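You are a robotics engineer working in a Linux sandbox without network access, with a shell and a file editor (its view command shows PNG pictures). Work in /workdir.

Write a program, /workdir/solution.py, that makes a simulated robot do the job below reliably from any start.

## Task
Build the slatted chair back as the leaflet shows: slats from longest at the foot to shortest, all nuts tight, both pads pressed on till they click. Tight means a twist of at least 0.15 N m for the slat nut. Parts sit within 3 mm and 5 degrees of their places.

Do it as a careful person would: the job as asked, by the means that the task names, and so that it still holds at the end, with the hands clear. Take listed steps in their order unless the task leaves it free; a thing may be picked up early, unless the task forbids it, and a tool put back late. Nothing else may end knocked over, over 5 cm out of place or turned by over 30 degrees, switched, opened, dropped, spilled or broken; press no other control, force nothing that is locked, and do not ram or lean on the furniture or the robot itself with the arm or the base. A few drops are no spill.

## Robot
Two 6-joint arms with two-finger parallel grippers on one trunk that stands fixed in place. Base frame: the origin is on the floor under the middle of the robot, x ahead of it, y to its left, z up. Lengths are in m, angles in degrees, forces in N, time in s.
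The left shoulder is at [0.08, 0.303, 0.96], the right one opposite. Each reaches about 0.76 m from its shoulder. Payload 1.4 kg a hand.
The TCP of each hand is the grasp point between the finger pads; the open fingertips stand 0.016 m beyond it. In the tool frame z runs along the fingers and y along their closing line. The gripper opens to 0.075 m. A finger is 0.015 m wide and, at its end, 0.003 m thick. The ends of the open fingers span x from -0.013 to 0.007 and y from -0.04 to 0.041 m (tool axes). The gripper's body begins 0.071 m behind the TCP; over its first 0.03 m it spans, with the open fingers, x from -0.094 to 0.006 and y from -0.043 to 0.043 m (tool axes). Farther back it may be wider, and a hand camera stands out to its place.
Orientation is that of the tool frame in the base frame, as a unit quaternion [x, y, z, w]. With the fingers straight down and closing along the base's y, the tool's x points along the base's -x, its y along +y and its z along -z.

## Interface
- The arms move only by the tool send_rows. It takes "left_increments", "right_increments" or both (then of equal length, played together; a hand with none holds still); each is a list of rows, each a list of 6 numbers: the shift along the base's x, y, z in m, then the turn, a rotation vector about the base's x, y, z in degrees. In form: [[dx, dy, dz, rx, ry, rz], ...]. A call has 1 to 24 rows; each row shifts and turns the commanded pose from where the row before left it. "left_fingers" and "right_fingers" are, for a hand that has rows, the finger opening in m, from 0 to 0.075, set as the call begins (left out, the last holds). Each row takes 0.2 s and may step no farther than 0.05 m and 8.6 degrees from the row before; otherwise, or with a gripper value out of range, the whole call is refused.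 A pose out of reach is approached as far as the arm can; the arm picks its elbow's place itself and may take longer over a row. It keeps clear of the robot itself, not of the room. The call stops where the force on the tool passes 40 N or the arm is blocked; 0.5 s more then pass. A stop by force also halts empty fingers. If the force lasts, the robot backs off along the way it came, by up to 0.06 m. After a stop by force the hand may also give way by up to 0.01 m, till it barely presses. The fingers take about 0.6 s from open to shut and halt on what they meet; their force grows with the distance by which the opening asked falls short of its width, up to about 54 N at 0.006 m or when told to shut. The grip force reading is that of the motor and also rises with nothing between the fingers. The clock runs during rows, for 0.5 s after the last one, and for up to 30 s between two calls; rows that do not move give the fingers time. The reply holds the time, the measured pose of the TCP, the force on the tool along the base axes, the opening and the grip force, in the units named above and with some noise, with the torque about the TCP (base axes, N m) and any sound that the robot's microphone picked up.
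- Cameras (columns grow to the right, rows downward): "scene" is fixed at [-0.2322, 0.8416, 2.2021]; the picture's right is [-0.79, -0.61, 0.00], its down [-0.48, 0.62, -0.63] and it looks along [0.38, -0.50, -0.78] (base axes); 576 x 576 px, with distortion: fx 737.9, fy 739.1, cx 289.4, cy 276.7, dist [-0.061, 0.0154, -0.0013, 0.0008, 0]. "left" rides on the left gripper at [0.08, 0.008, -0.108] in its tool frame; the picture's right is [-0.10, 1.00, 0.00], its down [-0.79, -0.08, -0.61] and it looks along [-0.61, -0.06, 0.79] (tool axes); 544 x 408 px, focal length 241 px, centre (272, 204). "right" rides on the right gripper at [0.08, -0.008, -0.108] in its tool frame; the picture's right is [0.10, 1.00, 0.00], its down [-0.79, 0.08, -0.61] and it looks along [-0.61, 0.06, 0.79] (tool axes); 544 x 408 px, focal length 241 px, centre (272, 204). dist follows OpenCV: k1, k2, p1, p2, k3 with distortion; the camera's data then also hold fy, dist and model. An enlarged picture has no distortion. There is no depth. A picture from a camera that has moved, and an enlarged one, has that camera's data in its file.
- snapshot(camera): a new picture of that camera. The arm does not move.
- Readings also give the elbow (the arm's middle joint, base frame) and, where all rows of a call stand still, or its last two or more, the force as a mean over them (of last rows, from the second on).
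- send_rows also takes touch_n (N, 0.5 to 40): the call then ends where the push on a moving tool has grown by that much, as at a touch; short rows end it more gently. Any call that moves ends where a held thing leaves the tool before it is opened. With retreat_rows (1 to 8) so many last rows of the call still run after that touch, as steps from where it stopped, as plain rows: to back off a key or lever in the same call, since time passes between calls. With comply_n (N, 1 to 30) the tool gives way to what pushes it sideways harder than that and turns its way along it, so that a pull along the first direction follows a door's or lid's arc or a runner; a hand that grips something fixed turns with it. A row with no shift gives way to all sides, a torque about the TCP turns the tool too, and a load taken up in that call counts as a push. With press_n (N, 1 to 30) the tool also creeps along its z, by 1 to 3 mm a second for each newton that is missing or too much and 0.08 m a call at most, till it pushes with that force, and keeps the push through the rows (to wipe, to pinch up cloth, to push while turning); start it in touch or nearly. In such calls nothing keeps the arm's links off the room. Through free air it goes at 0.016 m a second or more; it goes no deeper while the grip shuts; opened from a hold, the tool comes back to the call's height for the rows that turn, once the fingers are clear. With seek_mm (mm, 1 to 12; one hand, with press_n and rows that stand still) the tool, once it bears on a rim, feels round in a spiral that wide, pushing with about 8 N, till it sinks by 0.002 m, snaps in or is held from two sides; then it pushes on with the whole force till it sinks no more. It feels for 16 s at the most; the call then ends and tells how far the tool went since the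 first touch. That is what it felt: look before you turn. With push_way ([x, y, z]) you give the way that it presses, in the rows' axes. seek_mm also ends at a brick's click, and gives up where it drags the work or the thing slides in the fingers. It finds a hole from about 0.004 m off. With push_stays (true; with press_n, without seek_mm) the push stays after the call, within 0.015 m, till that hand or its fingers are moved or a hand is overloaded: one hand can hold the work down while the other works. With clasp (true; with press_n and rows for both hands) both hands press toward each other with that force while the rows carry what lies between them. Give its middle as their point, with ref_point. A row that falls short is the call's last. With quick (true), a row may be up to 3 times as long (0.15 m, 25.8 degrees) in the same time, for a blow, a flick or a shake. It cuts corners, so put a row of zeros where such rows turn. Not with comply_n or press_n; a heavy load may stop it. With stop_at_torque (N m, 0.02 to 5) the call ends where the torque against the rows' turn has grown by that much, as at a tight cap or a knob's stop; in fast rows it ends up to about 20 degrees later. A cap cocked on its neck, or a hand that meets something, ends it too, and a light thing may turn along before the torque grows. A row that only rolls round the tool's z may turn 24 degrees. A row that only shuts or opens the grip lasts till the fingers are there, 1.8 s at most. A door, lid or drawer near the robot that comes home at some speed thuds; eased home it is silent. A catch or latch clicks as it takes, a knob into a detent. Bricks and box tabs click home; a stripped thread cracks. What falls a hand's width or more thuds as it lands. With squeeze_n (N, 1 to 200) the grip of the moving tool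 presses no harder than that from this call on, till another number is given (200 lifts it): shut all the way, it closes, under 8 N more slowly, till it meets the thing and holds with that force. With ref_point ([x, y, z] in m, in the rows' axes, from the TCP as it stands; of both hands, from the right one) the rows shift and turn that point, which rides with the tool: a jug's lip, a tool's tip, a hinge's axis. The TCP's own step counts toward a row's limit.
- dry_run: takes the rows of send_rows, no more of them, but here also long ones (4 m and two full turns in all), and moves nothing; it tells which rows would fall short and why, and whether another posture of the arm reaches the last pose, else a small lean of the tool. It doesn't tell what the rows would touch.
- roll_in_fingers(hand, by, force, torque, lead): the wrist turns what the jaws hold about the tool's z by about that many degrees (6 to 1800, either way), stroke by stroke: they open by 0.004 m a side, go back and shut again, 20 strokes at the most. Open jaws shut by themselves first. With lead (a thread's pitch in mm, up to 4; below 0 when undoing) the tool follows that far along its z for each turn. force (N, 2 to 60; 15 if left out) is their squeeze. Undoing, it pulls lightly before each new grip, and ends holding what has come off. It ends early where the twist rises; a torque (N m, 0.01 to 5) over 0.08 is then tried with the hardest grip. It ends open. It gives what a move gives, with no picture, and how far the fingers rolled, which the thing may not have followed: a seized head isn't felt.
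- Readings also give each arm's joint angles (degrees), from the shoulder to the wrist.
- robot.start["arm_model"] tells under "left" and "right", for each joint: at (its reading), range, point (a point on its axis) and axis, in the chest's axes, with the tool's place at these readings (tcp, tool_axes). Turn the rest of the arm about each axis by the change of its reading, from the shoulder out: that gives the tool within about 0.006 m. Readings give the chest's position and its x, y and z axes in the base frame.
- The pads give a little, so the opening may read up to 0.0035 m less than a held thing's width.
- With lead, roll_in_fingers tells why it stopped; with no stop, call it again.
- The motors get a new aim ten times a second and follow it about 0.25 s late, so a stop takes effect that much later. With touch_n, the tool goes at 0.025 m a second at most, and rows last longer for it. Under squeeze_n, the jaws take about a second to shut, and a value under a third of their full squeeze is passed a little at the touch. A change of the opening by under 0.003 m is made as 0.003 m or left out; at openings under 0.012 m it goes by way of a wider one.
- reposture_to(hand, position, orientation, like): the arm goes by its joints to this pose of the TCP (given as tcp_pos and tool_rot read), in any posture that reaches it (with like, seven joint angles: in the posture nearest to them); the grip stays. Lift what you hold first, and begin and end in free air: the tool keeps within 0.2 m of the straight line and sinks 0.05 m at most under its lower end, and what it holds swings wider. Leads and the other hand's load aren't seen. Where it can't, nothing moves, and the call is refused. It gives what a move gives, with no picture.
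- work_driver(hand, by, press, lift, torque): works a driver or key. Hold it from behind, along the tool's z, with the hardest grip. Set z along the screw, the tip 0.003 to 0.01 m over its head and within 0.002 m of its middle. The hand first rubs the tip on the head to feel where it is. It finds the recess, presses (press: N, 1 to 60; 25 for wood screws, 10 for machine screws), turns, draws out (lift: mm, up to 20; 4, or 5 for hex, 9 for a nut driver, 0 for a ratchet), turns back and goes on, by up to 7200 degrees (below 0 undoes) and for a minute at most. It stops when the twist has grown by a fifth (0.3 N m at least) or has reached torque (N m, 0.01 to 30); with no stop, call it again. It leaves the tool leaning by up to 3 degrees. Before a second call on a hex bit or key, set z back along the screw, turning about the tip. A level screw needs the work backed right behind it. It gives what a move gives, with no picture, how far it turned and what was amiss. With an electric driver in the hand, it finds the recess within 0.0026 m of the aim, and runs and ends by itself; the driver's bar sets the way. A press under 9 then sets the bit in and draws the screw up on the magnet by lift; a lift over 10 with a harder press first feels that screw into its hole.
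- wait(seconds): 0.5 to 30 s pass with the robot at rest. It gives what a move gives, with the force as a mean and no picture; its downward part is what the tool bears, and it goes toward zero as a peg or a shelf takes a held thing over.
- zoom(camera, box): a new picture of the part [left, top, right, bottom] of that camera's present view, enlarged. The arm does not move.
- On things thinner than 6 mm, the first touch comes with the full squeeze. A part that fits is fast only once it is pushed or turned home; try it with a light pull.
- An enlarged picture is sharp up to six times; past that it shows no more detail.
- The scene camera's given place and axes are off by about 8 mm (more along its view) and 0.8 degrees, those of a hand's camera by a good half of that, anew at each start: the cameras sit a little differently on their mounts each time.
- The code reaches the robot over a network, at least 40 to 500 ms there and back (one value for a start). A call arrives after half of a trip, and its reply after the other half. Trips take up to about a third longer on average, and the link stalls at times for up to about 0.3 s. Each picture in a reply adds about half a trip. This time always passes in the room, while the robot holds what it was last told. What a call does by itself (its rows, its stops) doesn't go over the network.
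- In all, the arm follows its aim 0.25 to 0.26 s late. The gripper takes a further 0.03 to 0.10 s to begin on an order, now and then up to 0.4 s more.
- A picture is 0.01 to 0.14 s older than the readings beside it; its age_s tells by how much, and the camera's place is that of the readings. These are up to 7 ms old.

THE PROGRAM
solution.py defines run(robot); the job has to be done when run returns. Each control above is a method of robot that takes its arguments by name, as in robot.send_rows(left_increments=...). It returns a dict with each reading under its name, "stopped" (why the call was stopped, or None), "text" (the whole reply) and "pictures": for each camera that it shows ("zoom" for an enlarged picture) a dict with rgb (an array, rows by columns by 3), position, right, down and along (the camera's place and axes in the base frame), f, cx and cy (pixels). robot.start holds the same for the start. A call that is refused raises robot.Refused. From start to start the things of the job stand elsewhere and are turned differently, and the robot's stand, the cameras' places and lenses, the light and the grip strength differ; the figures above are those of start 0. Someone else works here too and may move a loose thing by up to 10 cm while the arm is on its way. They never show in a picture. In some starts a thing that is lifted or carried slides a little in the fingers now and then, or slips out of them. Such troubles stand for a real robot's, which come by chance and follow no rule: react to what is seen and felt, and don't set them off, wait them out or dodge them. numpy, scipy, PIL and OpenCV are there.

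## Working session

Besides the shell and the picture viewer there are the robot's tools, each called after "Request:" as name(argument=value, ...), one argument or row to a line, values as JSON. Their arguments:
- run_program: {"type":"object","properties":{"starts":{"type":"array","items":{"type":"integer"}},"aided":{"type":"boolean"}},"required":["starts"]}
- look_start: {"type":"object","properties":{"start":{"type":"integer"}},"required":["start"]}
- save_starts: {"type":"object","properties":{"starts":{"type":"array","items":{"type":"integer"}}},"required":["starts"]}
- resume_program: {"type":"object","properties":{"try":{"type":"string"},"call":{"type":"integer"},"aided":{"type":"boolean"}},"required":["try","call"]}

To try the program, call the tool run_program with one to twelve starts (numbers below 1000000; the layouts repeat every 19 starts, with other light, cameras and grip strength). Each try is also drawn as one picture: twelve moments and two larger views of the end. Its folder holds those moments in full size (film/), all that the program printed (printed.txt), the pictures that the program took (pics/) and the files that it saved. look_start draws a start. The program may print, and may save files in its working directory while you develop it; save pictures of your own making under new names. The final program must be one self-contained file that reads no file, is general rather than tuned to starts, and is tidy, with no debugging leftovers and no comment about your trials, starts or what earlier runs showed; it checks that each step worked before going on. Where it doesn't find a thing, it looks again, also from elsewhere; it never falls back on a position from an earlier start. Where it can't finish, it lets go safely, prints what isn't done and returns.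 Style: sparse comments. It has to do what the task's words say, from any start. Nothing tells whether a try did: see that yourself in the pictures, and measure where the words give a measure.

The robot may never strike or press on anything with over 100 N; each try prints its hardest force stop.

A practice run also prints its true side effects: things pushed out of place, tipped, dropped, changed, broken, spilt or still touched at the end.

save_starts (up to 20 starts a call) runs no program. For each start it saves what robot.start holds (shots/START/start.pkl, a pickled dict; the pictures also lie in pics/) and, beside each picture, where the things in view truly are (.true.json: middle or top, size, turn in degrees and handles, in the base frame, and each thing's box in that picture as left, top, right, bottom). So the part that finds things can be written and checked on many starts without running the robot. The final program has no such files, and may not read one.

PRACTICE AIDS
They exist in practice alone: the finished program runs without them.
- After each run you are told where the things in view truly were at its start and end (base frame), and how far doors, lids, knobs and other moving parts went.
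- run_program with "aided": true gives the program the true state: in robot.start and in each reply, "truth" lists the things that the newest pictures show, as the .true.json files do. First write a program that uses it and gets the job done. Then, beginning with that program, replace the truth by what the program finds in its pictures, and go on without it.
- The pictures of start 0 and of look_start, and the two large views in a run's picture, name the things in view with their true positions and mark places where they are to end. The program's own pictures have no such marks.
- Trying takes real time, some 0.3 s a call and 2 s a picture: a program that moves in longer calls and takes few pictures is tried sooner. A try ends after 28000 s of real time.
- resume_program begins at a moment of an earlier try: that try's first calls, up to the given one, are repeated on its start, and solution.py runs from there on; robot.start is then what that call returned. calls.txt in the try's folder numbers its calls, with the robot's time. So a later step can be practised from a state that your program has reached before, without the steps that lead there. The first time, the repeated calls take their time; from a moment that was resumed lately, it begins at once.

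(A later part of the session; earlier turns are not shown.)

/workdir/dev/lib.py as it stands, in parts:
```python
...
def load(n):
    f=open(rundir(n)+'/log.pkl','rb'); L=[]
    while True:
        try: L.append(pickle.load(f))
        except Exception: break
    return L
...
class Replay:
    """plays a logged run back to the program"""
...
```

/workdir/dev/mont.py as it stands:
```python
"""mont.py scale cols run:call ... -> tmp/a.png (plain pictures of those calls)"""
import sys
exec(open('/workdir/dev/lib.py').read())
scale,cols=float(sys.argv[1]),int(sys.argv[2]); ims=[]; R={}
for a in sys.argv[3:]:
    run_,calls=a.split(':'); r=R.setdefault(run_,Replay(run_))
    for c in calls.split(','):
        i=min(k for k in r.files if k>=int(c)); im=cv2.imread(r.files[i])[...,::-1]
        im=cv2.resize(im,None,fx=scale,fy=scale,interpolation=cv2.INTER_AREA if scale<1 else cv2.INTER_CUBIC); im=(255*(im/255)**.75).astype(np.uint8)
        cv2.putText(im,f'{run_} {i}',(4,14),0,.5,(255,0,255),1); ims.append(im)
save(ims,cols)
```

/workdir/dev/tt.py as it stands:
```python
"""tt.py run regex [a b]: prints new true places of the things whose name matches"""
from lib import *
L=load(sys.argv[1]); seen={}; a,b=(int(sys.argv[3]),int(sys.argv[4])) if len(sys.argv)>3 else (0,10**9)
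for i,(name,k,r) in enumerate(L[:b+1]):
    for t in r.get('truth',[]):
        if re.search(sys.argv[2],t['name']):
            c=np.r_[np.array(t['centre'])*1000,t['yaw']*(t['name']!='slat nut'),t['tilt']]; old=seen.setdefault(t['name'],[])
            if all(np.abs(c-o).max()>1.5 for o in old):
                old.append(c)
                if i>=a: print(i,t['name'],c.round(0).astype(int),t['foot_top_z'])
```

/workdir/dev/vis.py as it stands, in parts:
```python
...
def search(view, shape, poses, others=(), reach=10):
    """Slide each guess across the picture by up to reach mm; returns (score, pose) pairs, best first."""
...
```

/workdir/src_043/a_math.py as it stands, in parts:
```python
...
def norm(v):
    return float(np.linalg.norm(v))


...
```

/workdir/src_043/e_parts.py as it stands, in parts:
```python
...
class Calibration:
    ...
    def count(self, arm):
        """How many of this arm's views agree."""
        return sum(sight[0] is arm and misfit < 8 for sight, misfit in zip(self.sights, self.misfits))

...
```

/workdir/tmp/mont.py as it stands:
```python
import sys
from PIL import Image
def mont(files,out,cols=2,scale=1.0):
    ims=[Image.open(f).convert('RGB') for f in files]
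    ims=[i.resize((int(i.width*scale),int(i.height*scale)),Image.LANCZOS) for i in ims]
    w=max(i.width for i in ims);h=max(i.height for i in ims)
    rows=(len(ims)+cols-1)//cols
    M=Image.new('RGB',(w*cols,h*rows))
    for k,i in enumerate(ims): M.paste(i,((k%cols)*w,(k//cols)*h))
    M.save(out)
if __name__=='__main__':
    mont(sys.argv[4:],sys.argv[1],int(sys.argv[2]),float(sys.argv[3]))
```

```bash
cd /workdir; python3 dev/tt.py 43_75 'slat' 300 600 2>&1 | cut -c1-200 | head -50
```

```text
313 long slat [467 444 847 -90   0] [0.833, 0.86]
316 long slat [344   3 847 -92   0] [0.834, 0.861]
319 long slat [346   7 809 -91   1] [0.795, 0.824]
320 long slat [346   7 800 -91   1] [0.784, 0.815]
321 long slat [348   7 791 -91   1] [0.776, 0.806]
324 long slat [348   5 791 -91   1] [0.776, 0.806]
329 long slat [347   6 785 -91   1] [0.769, 0.801]
330 long slat [347   7 781 -91   0] [0.768, 0.795]
350 medium slat [469 374 847 -90   0] [0.835, 0.858]
353 medium slat [346 -75 845 -92   1] [0.834, 0.857]
356 medium slat [344 -73 807 -91   1] [0.794, 0.82]
357 medium slat [345 -74 798 -91   1] [0.786, 0.81]
358 medium slat [345 -73 788 -92   1] [0.776, 0.8]
361 medium slat [347 -74 787 -92   1] [0.776, 0.799]
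369 medium slat [346 -73 783 -91   1] [0.771, 0.796]
370 medium slat [346 -73 779 -91   0] [0.768, 0.789]
390 short slat [469 304 845 -90   1] [0.835, 0.855]
393 short slat [ 347 -152  843  -91    0] [0.833, 0.852]
396 short slat [ 348 -151  803  -91    1] [0.793, 0.812]
397 short slat [ 347 -150  792  -91    1] [0.783, 0.802]
398 short slat [ 347 -150  784  -91    1] [0.775, 0.793]
401 short slat [ 341 -147  785  -91    2] [0.774, 0.796]
402 short slat [ 343 -151  784  -91    1] [0.774, 0.793]
405 short slat [ 343 -152  790  -91    1] [0.78, 0.8]
409 short slat [ 344 -153  782  -91    0] [0.773, 0.791]
411 short slat [ 345 -155  785  -91    1] [0.776, 0.793]
415 short slat [ 345 -154  778  -91    0] [0.769, 0.786]
418 short slat [ 345 -154  776  -91    1] [0.768, 0.785]
439 slat nut [ 530 -239  833    0    0] [0.826, 0.841]
442 slat nut [345  89 835   0   0] [0.827, 0.842]
445 slat nut [346  89 820   0   1] [0.813, 0.828]
446 slat nut [350  88 812   0   1] [0.804, 0.819]
447 slat nut [351  86 803   0   1] [0.796, 0.81]
450 slat nut [350  88 803   0   2] [0.795, 0.81]
452 slat nut [349  87 801   0   2] [0.794, 0.809]
455 slat nut [349  86 792   0   1] [0.785, 0.799]
456 slat nut [349  87 789   0   0] [0.782, 0.796]
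519 slat nut [350  87 787   0   0] [0.78, 0.795]
521 extra long slat [350  87 785 -93   0] [0.768, 0.801]
572 long slat [348  51 775  87  99] [0.753, 0.797]
572 medium slat [348 -73 779 -91   0] [0.768, 0.789]
579 slat nut [351  87 785   0   0] [0.778, 0.792]
```

```bash
cd /workdir; grep -n "" runs/043_start75/trace.txt | awk -F: '{$1="";print}' | awk '$1>=436 && $1<=620' | cut -c1-170 | head -90; sed -n '520,575p' runs/043_start75/calls.txt | cut -c1-140
```

```text
  437  846.0 landed    [ 0.88  0.33 -0.04 -0.37 -0.64  0.12] pulses 1 [-0.27 -0.06 -0.08]
  438  848.0 grasp right miss [ 0.99  0.22  0.15 -0.41 -0.67  0.11] width 25.1
  441  850.3 grip change [-0.93  0.26 -0.69 -0.41  1.17 -0.32] score 0.82
  441  850.3 insert right
  444  856.1 grip change [-0.2  -0.08  0.3   0.69  0.08  0.7 ] score 0.82
  444  856.1 spine change [ 0.76  1.12 -1.29  0.15 -0.52 -0.18] score 0.72 n 337
  444  856.1 sight  part at [-4.04  2.28 38.02 -0.78 -0.43]
  447  863.6 pushed  miss [-0.1   0.71  2.03  0.23 -0.11 -0.16] force [-0.52 -0.01  0.75]
  449  863.6 grip change [ 0.22 -0.03 -0.25  0.1   0.12  0.1 ] score 0.82
  449  863.6 spine change [-2.16  1.42 -0.42  0.01  0.25  0.09] score 0.75 n 250
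  449  863.6 sight  part at [ 1.91 -0.83  6.66  0.55 -0.3 ]
  449  863.6 land from [ 1.91 -0.83  7.46  0.07 -0.34 -0.36]
  455  873.8 landed    [-0.46 -0.47 -3.27  0.08  0.56 -0.22] pulses 5 [-1.18 -1.42  0.32]
  456  876.0 pushed  miss [ 0.23  0.21  2.12  0.15  0.31 -0.21] force [-0.46 -0.43  3.27]
  458  876.0 grip change [ 0.28 -0.1  -0.2   0.54  0.58 -0.04] score 0.83
  458  876.0 spine change [-0.04 -0.25  0.36 -0.   -0.07  0.03] score 0.77 n 225
  458  876.0 sight  part at [ 0.12  0.22 -7.08  1.5   0.81]
  464  886.6 spine change [0.47 0.11 1.45 0.09 0.1  0.04] score 0.76 n 314
  464  886.6 recognise nut 0.79 n 310 [335.44  86.17 791.02] yaw -91.8 slope 0.3 moved [ 0.05 -0.03  0.83  0.09 -0.28 -0.57]
  464  886.6 sits True [ 0.48 -0.01  6.36  0.09 -0.28 -0.57]
  468  900.5 spine change [ 0.25  0.87 -0.38 -0.49 -0.41  0.02] score 0.75 n 156
  470  905.8 pushed  miss [-0.08 -1.44  0.77  0.03 -0.02 -0.25] force [-0.13 -0.29  1.02]
  470  905.8 land from [-0.08 -1.44  0.77  0.03 -0.02 -0.25]
  472  908.8 landed    [ 0.8   0.53 -0.37  0.77 -0.31 -0.25] pulses 1 [-0.96  0.46  0.55]
  486  924.5 twist left by 223/224 w 24.6 from [ 0.5  0.6 -0.3] T 3 6 5 6 6 4 5 1 3 6 7 5 7 [-1. -2.  7.] [(0.764, -91.0), (0.789, 95.0)]
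  488  929.9 spine change [-0.41 -1.51 -0.34  0.04  0.13 -0.18] score 0.79 n 123
  489  932.7 pushed  miss [ 0.72 -0.61 -0.41  0.27 -0.15 -0.18] force [ 0.16 -0.39  0.91]
  503  949.4 twist left by 222/224 w 23.5 from [ 0.3 -0.3 -0.5] T 8 5 5 2 1 4 -1 2 6 3 7 4 7 [-1.  0.  7.] [(0.764, -91.0), (0.788, -117.0)]
  505  954.7 spine change [ 0.14 -0.31 -0.26  0.16 -0.15  0.01] score 0.78 n 133
  506  957.5 pushed  miss [-0.04 -0.23 -1.18  0.07  0.   -0.06] force [ 0.21 -0.15  1.06]
  520  973.9 twist left by 222/224 w 23.5 from [-0.1  0.2 -1.3] T 4 6 3 4 5 3 4 1 6 5 8 10 5 [ 1. -1.  8.] [(0.764, -91.0), (0.787, 18.0)]
  522  979.3 spine change [ 0.46  0.65  0.52 -0.19  0.17  0.11] score 0.77 n 139
  523  982.1 pushed  miss [ 0.83  0.11  0.38  0.22 -0.31 -0.1 ] force [-0.05 -0.23  1.02]
  537  998.6 twist left by 222/224 w 23.5 from [ 0.2  0.6 -0.2] T 6 1 5 3 5 5 3 4 4 3 2 3 5 [ 1. -1.  8.] [(0.764, -91.0), (0.787, 153.0)]
  539 1004.0 spine change [-0.78 -0.54 -0.55  0.22  0.01 -0.23] score 0.78 n 120
  540 1007.1 pushed  miss [ 0.54  0.56 -0.18  0.3  -0.1   0.04] force [ 0.07 -0.15  0.94]
  554 1023.2 twist left by 222/224 w 23.5 from [ 0.4  0.7 -0.3] T 1 6 9 7 2 3 2 7 5 6 1 7 4 [-1. -0.  7.] [(0.764, -91.0), (0.786, -71.0)]
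  556 1028.5 spine change [ 0.97  0.44  0.44 -0.24  0.08  0.21] score 0.75 n 132
  557 1031.3 pushed  miss [ 0.5  -1.13  0.08  0.01 -0.08 -0.16] force [ 0.32 -0.25  1.1 ]
  571 1047.5 twist left by 223/224 w 23.5 from [-0.3 -0.6 -0.5] T 7 6 8 3 2 3 5 2 4 2 9 5 5 [-0. -1.  8.] [(0.764, -91.0), (0.786, 64.0)]
  573 1052.9 spine change [ 0.51 -0.25 -0.85  0.28 -0.08 -0.02] score 0.67 n 134
  574 1055.8 pushed  miss [ 0.07 -0.11 -0.46  0.21 -0.06 -0.1 ] force [-0.21 -0.13  0.93]
  588 1072.7 twist left by 223/224 w 23.5 from [-0.1  0.  -0.6] T 3 7 6 5 4 6 4 6 2 10 3 5 4 [-0. -0.  6.] [(0.764, -91.0), (0.785, -162.0)]
  590 1078.0 spine change [ 0.2   0.79  0.29 -0.11  0.02  0.04] score 0.65 n 136
  591 1080.8 pushed  miss [ 0.4  -1.05 -0.27  0.03  0.05 -0.26] force [ 0.17 -0.18  0.89]
  605 1096.9 twist left by 223/224 w 23.5 from [ 0.1 -0.9 -0.3] T 5 5 4 2 4 3 4 2 7 2 2 5 4 [ 0. -2.  6.] [(0.764, -91.0), (0.784, -27.0)]
  607 1102.3 spine change [ 0.3  -0.66 -0.1   0.11 -0.06 -0.11] score 0.65 n 133
  608 1105.1 pushed  miss [ 0.74 -0.48 -0.18  0.29 -0.31 -0.12] force [ 0.13 -0.1   1.26]
520 973.9 s send_rows
521 979.3 s send_rows
522 979.8 s snapshot
523 982.1 s send_rows
524 983.9 s send_rows
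525 985.0 s send_rows
526 986.1 s send_rows
527 987.2 s send_rows
528 988.3 s send_rows
529 989.4 s send_rows
530 990.6 s send_rows
531 991.7 s send_rows
532 992.7 s send_rows
533 993.9 s send_rows
534 995.2 s send_rows
535 996.3 s send_rows
536 997.5 s send_rows
537 998.6 s send_rows
538 1004.0 s send_rows
539 1004.5 s snapshot
540 1007.1 s send_rows
541 1008.6 s send_rows
542 1009.7 s send_rows
543 1011.0 s send_rows
544 1012.2 s send_rows
545 1013.2 s send_rows
546 1014.3 s send_rows
547 1015.4 s send_rows
548 1016.4 s send_rows
549 1017.5 s send_rows
550 1018.7 s send_rows
551 1019.9 s send_rows
552 1020.9 s send_rows
553 1022.0 s send_rows
554 1023.2 s send_rows
555 1028.5 s send_rows
556 1028.8 s snapshot
557 1031.3 s send_rows
558 1033.0 s send_rows
559 1034.2 s send_rows
560 1035.3 s send_rows
561 1036.4 s send_rows
562 1037.6 s send_rows
563 1038.7 s send_rows
564 1039.8 s send_rows
565 1041.0 s send_rows
566 1042.0 s send_rows
567 1043.1 s send_rows
568 1044.2 s send_rows
569 1045.3 s send_rows
570 1046.4 s send_rows
571 1047.5 s send_rows
572 1052.9 s send_rows
573 1053.3 s snapshot
574 1055.8 s send_rows
575 1057.5 s send_rows
```

```bash
cd /workdir; ls runs/043_start75/pics | head -3; cd dev; python3 - <<'E'
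from lib import *
r=Replay('43_75')
print([k for k in sorted(r.files) if 430<k<640])
E
```

```text
000_left.json
000_left.png
000_right.json
[432, 433, 440, 441, 443, 444, 448, 449, 457, 458, 463, 464, 468, 488, 505, 522, 539, 556, 573, 590, 607, 624]
```

```bash
cd /workdir; python3 dev/mont.py 0.9 3 43_75:463,468,522,539,556,573
```

```text
(no output)
```

View /workdir/tmp/a.png

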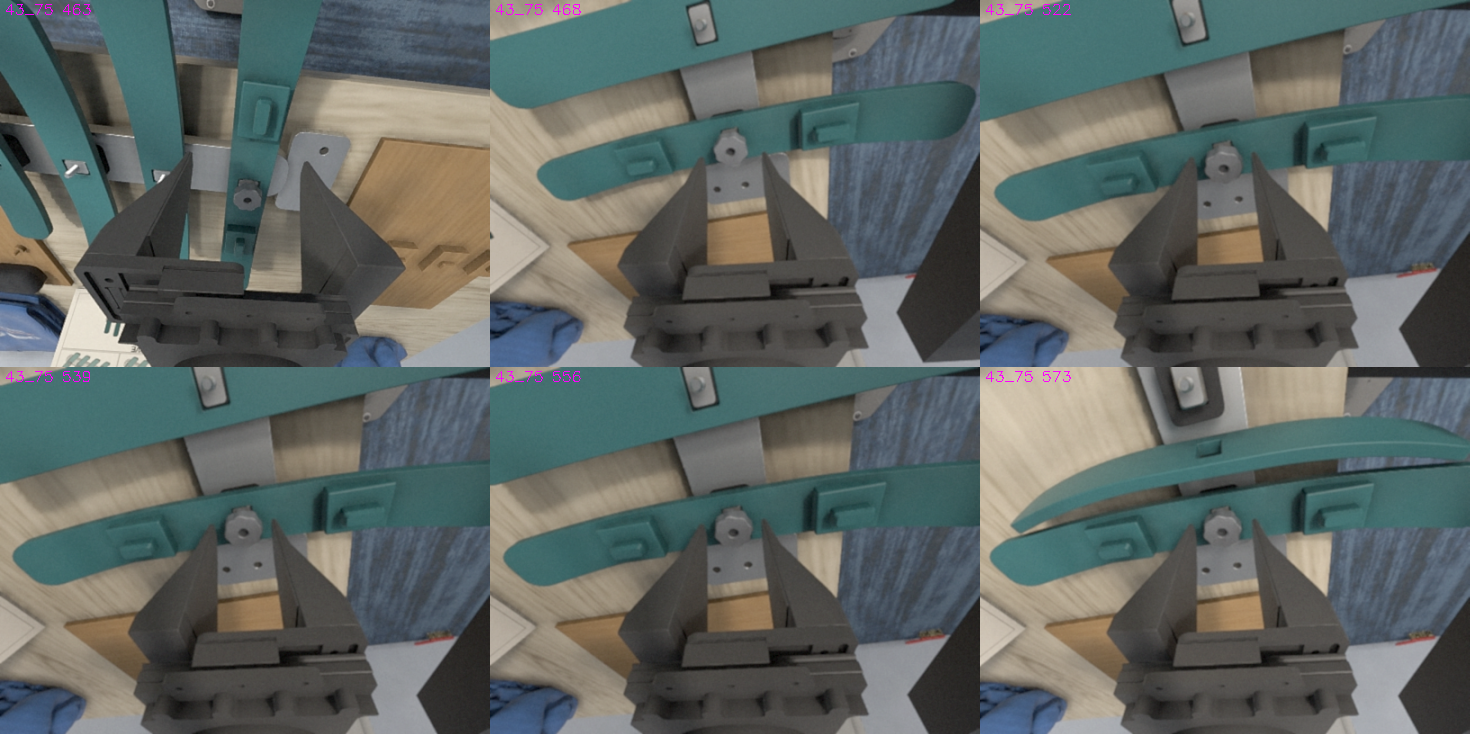

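```bash
cd /workdir/dev; python3 - <<'E'
from lib import *
L=load('43_75')
for i in range(552,576):
    name,k,r=L[i]
    print(i,name,r['time'],[ (t['name'][:6],(np.array(t['centre'])*1000).round().astype(int).tolist(),t['tilt']) for t in r.get('truth',[]) if 'slat' in t['name'] and 'nut' not in t['name']], np.round(r['left_ft_force'],1), re.findall('heard:.*',r['text']))
E
```

```text
552 send_rows 1020.9 [('extra ', [350, 87, 785], 0), ('long s', [348, 7, 781], 0), ('medium', [346, -73, 779], 0), ('short ', [345, -154, 776], 0), ('slat b', [466, 338, 753], 0)] [-0.4 -1.6  6.2] []
553 send_rows 1022.0 [('extra ', [350, 87, 785], 0), ('long s', [348, 7, 781], 0), ('medium', [346, -73, 779], 0), ('short ', [345, -154, 776], 0), ('slat b', [466, 338, 753], 0)] [-0.3 -0.3  7.4] []
554 send_rows 1023.2 [('extra ', [350, 87, 785], 0), ('long s', [348, 7, 781], 0), ('medium', [346, -73, 779], 0), ('short ', [345, -154, 776], 0), ('slat b', [466, 338, 753], 0)] [-0.7 -0.4  7.1] []
555 send_rows 1028.5 [('extra ', [350, 87, 785], 0), ('long s', [348, 7, 781], 0), ('medium', [346, -73, 779], 0), ('short ', [345, -154, 776], 0), ('slat b', [466, 338, 753], 0)] [ 1.6 -0.8 -1.1] []Traceback (most recent call last):
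  File "<stdin>", line 5, in <module>
KeyError: 'time'
```

```bash
cd /workdir/dev; python3 - <<'E'
from lib import *
L=load('43_75')
for i in range(555,576):
    name,k,r=L[i]
    print(i,name,r.get('time'),[ (t['name'][:6],(np.array(t['centre'])*1000).round().astype(int).tolist(),t['tilt']) for t in r.get('truth',[]) if t['name'].startswith('long')], np.round(r.get('left_ft_force',0),1), re.findall('heard:.*',r['text']), r.get('left_tcp_pos'), r.get('left_joint angles'))
print(L[572][1])
print(L[572][2]['text'][:1500])
E
```

```text
555 send_rows 1028.5 [('long s', [348, 7, 781], 0)] [ 1.6 -0.8 -1.1] [] [0.349, 0.077, 0.8091] [31.8, 25.4, 0.0, 114.5, 37.9, 91.1, 113.4]
556 snapshot None [('long s', [348, 7, 781], 0)] 0 [] None None
557 send_rows 1031.3 [('long s', [348, 7, 781], 0)] [-0.8  0.1  0.3] [] [0.3499, 0.078, 0.7971] [31.6, 27.1, 0.0, 115.4, 35.3, 91.0, 113.4]
558 send_rows 1033.0 [('long s', [348, 7, 781], 0)] [-1.2 -0.5  2.8] [] [0.3491, 0.0785, 0.7965] [31.6, 27.1, 0.0, 115.6, 35.4, 91.0, 113.5]
559 send_rows 1034.2 [('long s', [348, 7, 781], 0)] [-2.   2.2  1.4] [] [0.3495, 0.079, 0.7963] [31.2, 28.5, 0.0, 113.1, 36.7, 91.3, 103.0]
560 send_rows 1035.3 [('long s', [348, 7, 781], 0)] [-2.3  0.8  0.8] [] [0.3491, 0.0788, 0.796] [31.1, 29.9, 0.0, 110.9, 37.2, 91.4, 90.6]
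561 send_rows 1036.4 [('long s', [348, 7, 781], 0)] [-2.5  0.1  0.5] [] [0.3482, 0.0779, 0.7955] [31.4, 31.5, 0.0, 108.2, 38.4, 91.3, 79.0]
562 send_rows 1037.6 [('long s', [348, 7, 781], 0)] [-0.7  1.6  1.3] [] [0.3477, 0.0777, 0.7952] [32.2, 33.4, 0.0, 105.0, 39.2, 91.3, 61.0]
563 send_rows 1038.7 [('long s', [348, 7, 781], 0)] [-2.3  1.   0.8] [] [0.3473, 0.0778, 0.7952] [33.6, 35.3, 0.0, 101.7, 40.3, 91.3, 42.5]
564 send_rows 1039.8 [('long s', [348, 7, 781], 0)] [-2.5  2.   0.3] [] [0.3475, 0.0776, 0.7952] [35.5, 36.3, 0.0, 99.8, 40.6, 91.4, 24.5]
565 send_rows 1041.0 [('long s', [348, 7, 781], 0)] [-2.3  1.8  0.6] [] [0.3475, 0.0775, 0.7952] [37.4, 36.8, 0.0, 98.9, 40.7, 91.0, 6.4]
566 send_rows 1042.0 [('long s', [348, 7, 781], 0)] [-0.7  0.   4.5] [] [0.3474, 0.0773, 0.7952] [39.5, 36.9, 0.0, 98.9, 40.9, 90.8, -11.7]
567 send_rows 1043.1 [('long s', [348, 7, 781], 0)] [ 0.7 -0.7  7.8] [] [0.3479, 0.077, 0.7956] [41.4, 36.2, 0.0, 100.2, 40.5, 90.5, -29.8]
568 send_rows 1044.2 [('long s', [348, 7, 781], 0)] [ 0.1 -1.   6.2] [] [0.3483, 0.0768, 0.7961] [43.0, 34.3, 0.0, 103.3, 39.1, 90.3, -48.1]
569 send_rows 1045.3 [('long s', [348, 7, 781], 0)] [-0.2 -1.7  6.6] [] [0.3488, 0.0772, 0.7962] [44.0, 32.1, 0.0, 107.1, 37.5, 90.0, -67.2]
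570 send_rows 1046.4 [('long s', [348, 7, 781], 0)] [-0.3 -1.9  7.9] [] [0.3495, 0.0769, 0.797] [44.4, 29.6, 0.0, 111.3, 35.8, 89.8, -87.0]
571 send_rows 1047.5 [('long s', [348, 7, 781], 0)] [-0.4 -0.6  7.7] [] [0.35, 0.0771, 0.7971] [44.3, 28.5, 0.0, 113.2, 35.2, 89.9, -96.7]
572 send_rows 1052.9 [('long s', [348, 51, 775], 99)] [ 2.  -0.7 -0.3] [] [0.3487, 0.077, 0.809] [31.6, 25.4, 0.0, 114.6, 37.8, 90.7, 113.2]
573 snapshot None [('long s', [348, 51, 775], 99)] 0 [] None None
574 send_rows 1055.8 [('long s', [348, 51, 775], 99)] [-0.6  0.   0.9] [] [0.3501, 0.0786, 0.7961] [31.5, 27.2, 0.0, 115.5, 35.3, 91.2, 113.5]
575 send_rows 1057.5 [('long s', [348, 51, 775], 99)] [0.  0.2 3.2] [] [0.3499, 0.0787, 0.796] [31.5, 27.2, 0.0, 115.5, 35.3, 91.1, 113.6]
{'left_increments': [[0.005376600476834303, -0.00532104980186851, 0.011666039233755643, -0.6262842769484648, -0.9736857353048932, 1.9596391259553119], [0.0, 0.0, 0.0, 0.0, 0.0, 0.0], [0.004239699105917871, -0.004694668725958362, 0.010290800332218741, -1.2793352010572356, -0.851664825901934, 0.4120471492458246], [-0.00034708519417608885, 0.0004454626858543531, 0.011105238806632944, 0.0008444273490841746, -0.0005676653561574698, 3.9789559602833454e-05], [-0.0028724902431270793, 0.006388842730765371, -0.014345019420100247, 2.2635360346775943, 1.2276683644219506, 0.34181638233233586], [-0.0007506674308418448, 0.0004462712289247106, -0.000640941262785466, -0.7270308158382052, 0.441206515892197, 21.953171409156777], [-0.0006979149678818519, 0.0004154438878295197, -0.0007068979947225662, -0.7027167679038604, 0.3728795766445725, 21.95406804795897], [-0.000575794571518573, 0.0003272187293545392, -0.0006673046904923652, -0.6880337857704001, 0.2925042112870338, 21.955010057552425], [-0.0003918474068826949, 0.00021091571901069028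, -0.0005446872946097692, -0.6826820417326963, 0.20480926411452496, 21.955753831414334], [-0.00016245819290255925, 9.939347493821693e-05, -0.0003580103767517606, -0.6856734680991673, 0.1134805887368001, 21.95612063270493], [0.0005042310166716857, -0.0003795044469743353, 0.008710674148764364, -1.150231787047077, -1.5282628385915749, 2.789715518407026e-15], [5.142630937138293e-05, 6.969038157805807e-05, -0.00013791168969423673, -1.23077667351962, 0.40787779604936486, 21.925683140268344], [0.00021228870455364257, 6.117463363702891e-05, 0.00011489405523468221, -1.2715825609482276, 0.3049887836110927, 21.925498549192664], [0.00033717633000335256, 6.459739049174962e-05, 0.0003922487238912087, -1.3246461116014723, 0.21575993934291765, 21.92420262532991], [0.0004059134405536846, 6.517188566979026e-05, 0.0006697417167165209, -1.3889282851374085, 0.146911680649892, 21.921907296453853], [-0.002366029646279355, -0.00353926970956972, 0.0006789176193503499, -0.836447622804384, 0.505002504223977, -0.28249190936547663], [0.0002690367275693939, -3.519843260813005e-05, 0.000395734188600394, -0.8457896568056507, 0.4221920133374856, 12.462917008820552], [0.00024089010591610283, -3.430769449652704e-05, 0.00041870042469149826, -0.8298333479928846, 0.4505756336378511, 12.464208304189981], [0.0, 0.0, 0.0, 0.0, 0.0, 0.0], [0.0, 0.0, 0.0, 0.0, 0.0, 0.0], [0.0, 0.0, 0.0, 0.0, 0.0, 0.0], [0.0, 0.0, 0.0, 0.0, 0.0, 0.0]], 'quick': True, 'left_fingers': 0.038}
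time: 1052.9
left_tcp_pos: [0.3487, 0.077, 0.809]
left_tool_rot: [-0.653, 0.757, -0.016, 0.011]
left_ft_force: [2.0, -0.7, -0.3]
left_mean force: [2.21, -1.05, -0.82]
left_torque: [-0.01, 0.01, 0.0]
left_gripper_width: 0.0386
left_gripper_force: 0.0
left_joint angles: [31.6, 25.4, 0.0, 114.6, 37.8, 90.7, 113.2]
left_elbow: [0.174, 0.2299, 1.1982]
right_tcp_pos: [0.2337, -0.5834, 0.867]
right_tool_rot: [0.422, 0.907, -0.009, -0.002]
right_ft_force: [-0.4, 0.2, -0.3]
right_mean force: [-0.27, 0.24, 0.09]
right_torque: [-0.03, 0.0, 0.01]
right_gripper_width: 0.0751
right_gripper_force: 0.2
right_joint angles: [-57.0, 26.6, 0.0, 97.7, 55.3, 91.0, -7.1]
right_elbow: [0.135, -0.416, 1.1959]
left joints allow a turn about the tool's z of: [240.0, 0.0]
chest position: [0.0, 0.0001, 0.96]
chest axes: [[1.0, 0.0, 0.0], [0.0, 1.0, 0.0], [0.0, 0.0, 1.0]]
```

```bash
cd /workdir/dev; cat lib.py | head -60; ls ../runs | sed 's/_start.*//' | uniq -c | tail -16 | tr '\n' ' '; cat > jumps.py <<'E'
from lib import *
import glob,os
for d in sorted(glob.glob('../runs/0[34]*_start*')):
    run=os.path.basename(d); n,s=run.split('_start')
    if not os.path.exists(d+'/log.pkl'): continue
    try: L=load(f'{int(n)}_{s}')
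    except Exception as e: continue
    last={}; tcp=[]
    for i,(name,k,r) in enumerate(L):
        if 'left_tcp_pos' in r: cur=np.array([r['left_tcp_pos'],r['right_tcp_pos']])
        tcp.append(cur if i or 'left_tcp_pos' in r else np.zeros((2,3)))
        names=[t['name'] for t in r.get('truth',[])]
        for t in r.get('truth',[]):
            if names.count(t['name'])>1 or not re.search('slat$|spine',t['name']): continue
            c=np.array(t['centre'])
            if t['name'] in last:
                j,o=last[t['name']]
                if np.linalg.norm(c-o)>.012:
                    path=np.array(tcp[max(0,j-1):i+1]).reshape(-1,3)
                    near=np.linalg.norm(path-o,axis=1).min()
                    if near>.065: print(run,j,i,t['name'],(o*1000).round().astype(int),(c*1000).round().astype(int),t['tilt'],'near',int(near*1000))
            last[t['name']]=i,c
E
timeout 550 python3 jumps.py 2>&1 | cut -c1-150 | head -60
```

```text
"""offline helpers on the current src"""
import sys,glob,pickle,os,time
sys.path.insert(0,'/workdir/dev')
for _f in sorted(glob.glob('/workdir/src/*.py')): exec(compile(open(_f).read(),_f,'exec'))
np.set_printoptions(precision=2,suppress=True,linewidth=190)
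UN=np.repeat([MM,DEG],3)
def rundir(n):
    if isinstance(n,str) and '_' in n:
        a,b=n.split('_'); return f'/workdir/runs/{int(a):03d}_start{b}'
    return sorted(glob.glob(f'/workdir/runs/{int(n):03d}_*'))[0]
def load(n):
    f=open(rundir(n)+'/log.pkl','rb'); L=[]
    while True:
        try: L.append(pickle.load(f))
        except Exception: break
    return L
def withrgb(n,i,r):
    out={}
    for c,p in (r.get('pictures') or {}).items():
        out[c]=p if 'rgb' in p else {**p,'rgb':cv2.imread(f'{rundir(n)}/pics/{i:03d}_{c}.png')[...,::-1]}
    return {**r,'pictures':out}
def draw(view,items,others=(),scale=1,mask=True):
    im=view.rgb.copy()
    if mask: im[view.mask>0]=im[view.mask>0]*.6+[0,0,60]
    im=cv2.resize(im.astype(np.uint8),None,fx=scale,fy=scale,interpolation=cv2.INTER_CUBIC)
    for k,(sh,T) in enumerate(items):
        i,uv,n,_=view.edges(sh,T,others)
        for p in ((uv+.5)*scale-.5).round().astype(int): im[p[1],p[0]:p[0]+2]=[(255,0,0),(255,255,0),(0,255,0)][k%3]
    return im
def save(ims,cols=2,name='/workdir/tmp/a.png'):
    h=max(i.shape[0] for i in ims);w=max(i.shape[1] for i in ims)
    M=np.zeros((h*((len(ims)+cols-1)//cols),w*cols,3),np.uint8)
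    for k,i in enumerate(ims): M[k//cols*h:k//cols*h+i.shape[0],k%cols*w:k%cols*w+i.shape[1]]=i
    cv2.imwrite(name,M[...,::-1])
class End(BaseException): pass
class Replay:
    """plays a logged run back to the program"""
    class Refused(Exception): pass
    def __init__(s,n,upto=10**9):
        s.L=load(n); s.n=0; s.upto=upto; d=rundir(n)+'/pics/'
        files=sorted((f for f in os.listdir(d) if f.endswith('.png') and not f.startswith('000_')),key=lambda f:int(f.split('_')[0]))
        calls=[i for i,(name,k,r) in enumerate(s.L) if i and r.get('pictures')]
        s.files={i:d+f for i,f in zip(calls,files[len(files)-len(calls):])}
        s.start=s.last=s.L[0][2]
    def reply(s,i):
        r=s.L[i][2]
        if i in s.files: r={**r,'pictures':{c:{**p,'rgb':cv2.imread(s.files[i])[...,::-1]} for c,p in r['pictures'].items()}}
        return r
    def __getattr__(s,name):
        def call(**k):
            if s.n+1>=min(len(s.L),s.upto+1): raise End('log ends')
            if s.L[s.n+1][0]!=name: raise End(f'call {s.n+1}: logged {s.L[s.n+1][0]}, asked {name}')
            s.n+=1; s.last=s.reply(s.n); return s.last
        return call
def collect(run,names,upto=10**9):
    """replays a run with its own program; returns (call, method, job state, args) snapshots taken after the named Job methods"""
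    import copy
    r=Replay(run,upto); G={}; src=open(rundir(run)+'/solution.py').read(); cwd=os.getcwd(); os.chdir('/workdir/tmp'); open('trace.txt','w'); out=[]
    exec(compile(src,'program.py','exec'),G)
    def hook(name):
      1 028       1 029       6 030      12 031       4 032      12 033       1 034      12 035       1 036       1 037       1 038       1 039      12 040       1 041       1 042      12 043 031_start11 680 681 short slat [374 -87 776] [396 -87 776] 0 near 97
031_start16 1287 1288 backrest spine [366  58 764] [360  31 764] 0 near 102
031_start16 1287 1288 extra long slat [368 147 785] [367 120 785] 0 near 167
031_start16 1287 1288 long slat [366  67 781] [361  40 781] 0 near 101
031_start16 1287 1288 medium slat [365 -13 779] [355 -40 779] 0 near 71
031_start16 1287 1288 short slat [363 -93 776] [ 348 -120  776] 0 near 113
031_start4 592 593 medium slat [328 -43 779] [316 -40 779] 0 near 67
031_start4 592 593 short slat [ 328 -123  776] [ 311 -120  776] 0 near 143
033_start16 1297 1298 extra long slat [351 150 791] [365 149 799] 25 near 123
033_start16 1297 1298 long slat [351  69 787] [364  69 794] 23 near 167
033_start16 1297 1298 medium slat [352 -10 783] [363 -11 789] 23 near 230
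033_start16 1297 1298 short slat [351 -90 780] [362 -91 785] 23 near 302
033_start16 1298 1299 backrest spine [357  61 778] [345  61 764] 0 near 170
033_start16 1298 1299 extra long slat [365 149 799] [344 150 785] 0 near 110
033_start16 1298 1299 long slat [364  69 794] [345  70 781] 0 near 158
033_start16 1298 1299 medium slat [363 -11 789] [345 -10 779] 0 near 226
033_start16 1298 1299 short slat [362 -91 785] [346 -90 776] 0 near 299
035_start0 647 648 backrest spine [ 339 -108  764] [270  -2 764] 0 near 101
035_start0 647 648 long slat [339 -99 781] [268   6 781] 0 near 83
035_start0 647 648 medium slat [ 343 -180  779] [283 -72 779] 0 near 154
035_start0 647 648 short slat [ 347 -259  776] [ 297 -151  776] 0 near 181
035_start8 1513 1514 backrest spine [347  -4 764] [346  14 764] 0 near 127
035_start8 1513 1514 extra long slat [349  85 785] [339 102 785] 0 near 81
035_start8 1513 1514 long slat [347   4 781] [345  23 781] 0 near 115
035_start8 1513 1514 medium slat [345 -75 779] [352 -57 779] 0 near 180
035_start8 1513 1514 short slat [ 342 -155  776] [ 358 -136  776] 0 near 254
043_start75 571 572 long slat [348   7 781] [348  51 775] 99 near 71
```

```bash
cd /workdir/dev; cat > jumps2.py <<'E'
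from lib import *
import glob,os
for d in sorted(glob.glob('../runs/0[34]*_start*')):
    run=os.path.basename(d); n,s=run.split('_start')
    if not os.path.exists(d+'/log.pkl') or int(n) not in (33,35,40,43): continue
    L=load(f'{int(n)}_{s}')
    known={}; tcp=[]; cur=np.zeros((2,3)); first={}
    for i,(name,k,r) in enumerate(L):
        if 'left_tcp_pos' in r: cur=np.array([r['left_tcp_pos'],r['right_tcp_pos']])
        tcp.append(cur)
        for t in r.get('truth',[]):
            if re.search('slat$|spine',t['name']): continue
            c=np.array(t['centre']); K=known.setdefault(t['name'],[])
            if all(np.linalg.norm(c-o)>.012 for o in K):
                near=np.linalg.norm(np.array(tcp[max(0,i-2):i+1]).reshape(-1,3)-c,axis=1).min()
                if i>3 and near>.045 and not (.27<c[0]<.40 and c[2]>.758): print(run,i,t['name'],(c*1000).round().astype(int),t['tilt'],'near',int(near*1000),'from',int(1000*min([np.linalg.norm(c-o) for o in K] or [9])))
                K.append(c)
E
timeout 550 python3 jumps2.py 2>&1 | cut -c1-150 | head -70
```

```text
033_start10 10 buffer board [ 506 -371  751] 0 near 313 from 9000
033_start10 23 backrest leaflet [721 -36 873] 0 near 325 from 9000
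033_start11 10 buffer board [ 541 -265  751] 0 near 324 from 9000
033_start11 73 backrest leaflet [756  70 873] 0 near 300 from 9000
033_start11 1247 lumbar pad [ 562 -216  763] 0 near 71 from 42
033_start13 26 backrest leaflet [691   8 873] 0 near 298 from 9000
033_start15 59 backrest leaflet [686  -1 873] 0 near 300 from 9000
033_start15 170 folded work t-shirt [ 798 -432  769] 0 near 202 from 9000
033_start15 178 folded work t-shirt [ 798 -432  757] 4 near 191 from 12
033_start16 10 buffer board [ 541 -265  751] 0 near 379 from 9000
033_start16 13 backrest leaflet [756  70 873] 0 near 346 from 9000
033_start16 267 folded work t-shirt [ 868 -362  769] 0 near 299 from 9000
Traceback (most recent call last):
  File "/workdir/dev/jumps2.py", line 16, in <module>
    if i>3 and near>.045 and not (.27<c[0]<.40 and c[2]>.758): print(run,i,t['name'],(c*1000).round().astype(int),t['tilt'],'near',int(near*1000),'fro
                                                                                                                  ~^^^^^^^^
KeyError: 'tilt'
```

```bash
cd /workdir/dev; sed -i "s/t\['tilt'\],'near'/t.get('tilt'),'near'/; s/if re.search('slat\$|spine',t\['name'\]): continue/if re.search('slat\$|spine|leaflet|board|shirt',t['name']): continue/" jumps2.py; timeout 550 python3 jumps2.py 2>&1 | grep -v "from 9000" | cut -c1-150 | head -70
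```

```text
033_start11 1247 lumbar pad [ 562 -216  763] 0 near 71 from 42
033_start15 178 folded work t-shirt [ 798 -432  757] 4 near 191 from 12
033_start16 1263 folded work t-shirt [ 869 -359  749] 0 near 308 from 20
033_start16 1300 lumbar pad [469 256 763] 158 near 62 from 29
033_start18 788 folded work t-shirt [ 868 -432  769] 0 near 359 from 20
035_start0 572 slat nut [410   7 747] 180 near 57 from 55
035_start0 648 rubber buffer [254  85 762] 0 near 170 from 131
035_start0 648 rubber buffer [269   6 762] 0 near 116 from 70
035_start0 648 slat board [412 285 753] 0 near 335 from 55
035_start12 115 rubber buffer [ 411 -477  755] 0 near 79 from 30
035_start16 466 slat nut [391 231 757] 0 near 94 from 91
040_start38 949 lumbar pad [ 539 -490  763] 0 near 83 from 31
040_start48 75 rubber buffer [ 344 -257  746] 0 near 75 from 63
043_start64 78 rubber buffer [274 -69 746] 0 near 109 from 100
043_start65 1544 buffer board [ 529 -342  751] 0 near 119 from 13
043_start73 969 lumbar pad [ 577 -309  763] 0 near 84 from 30
```

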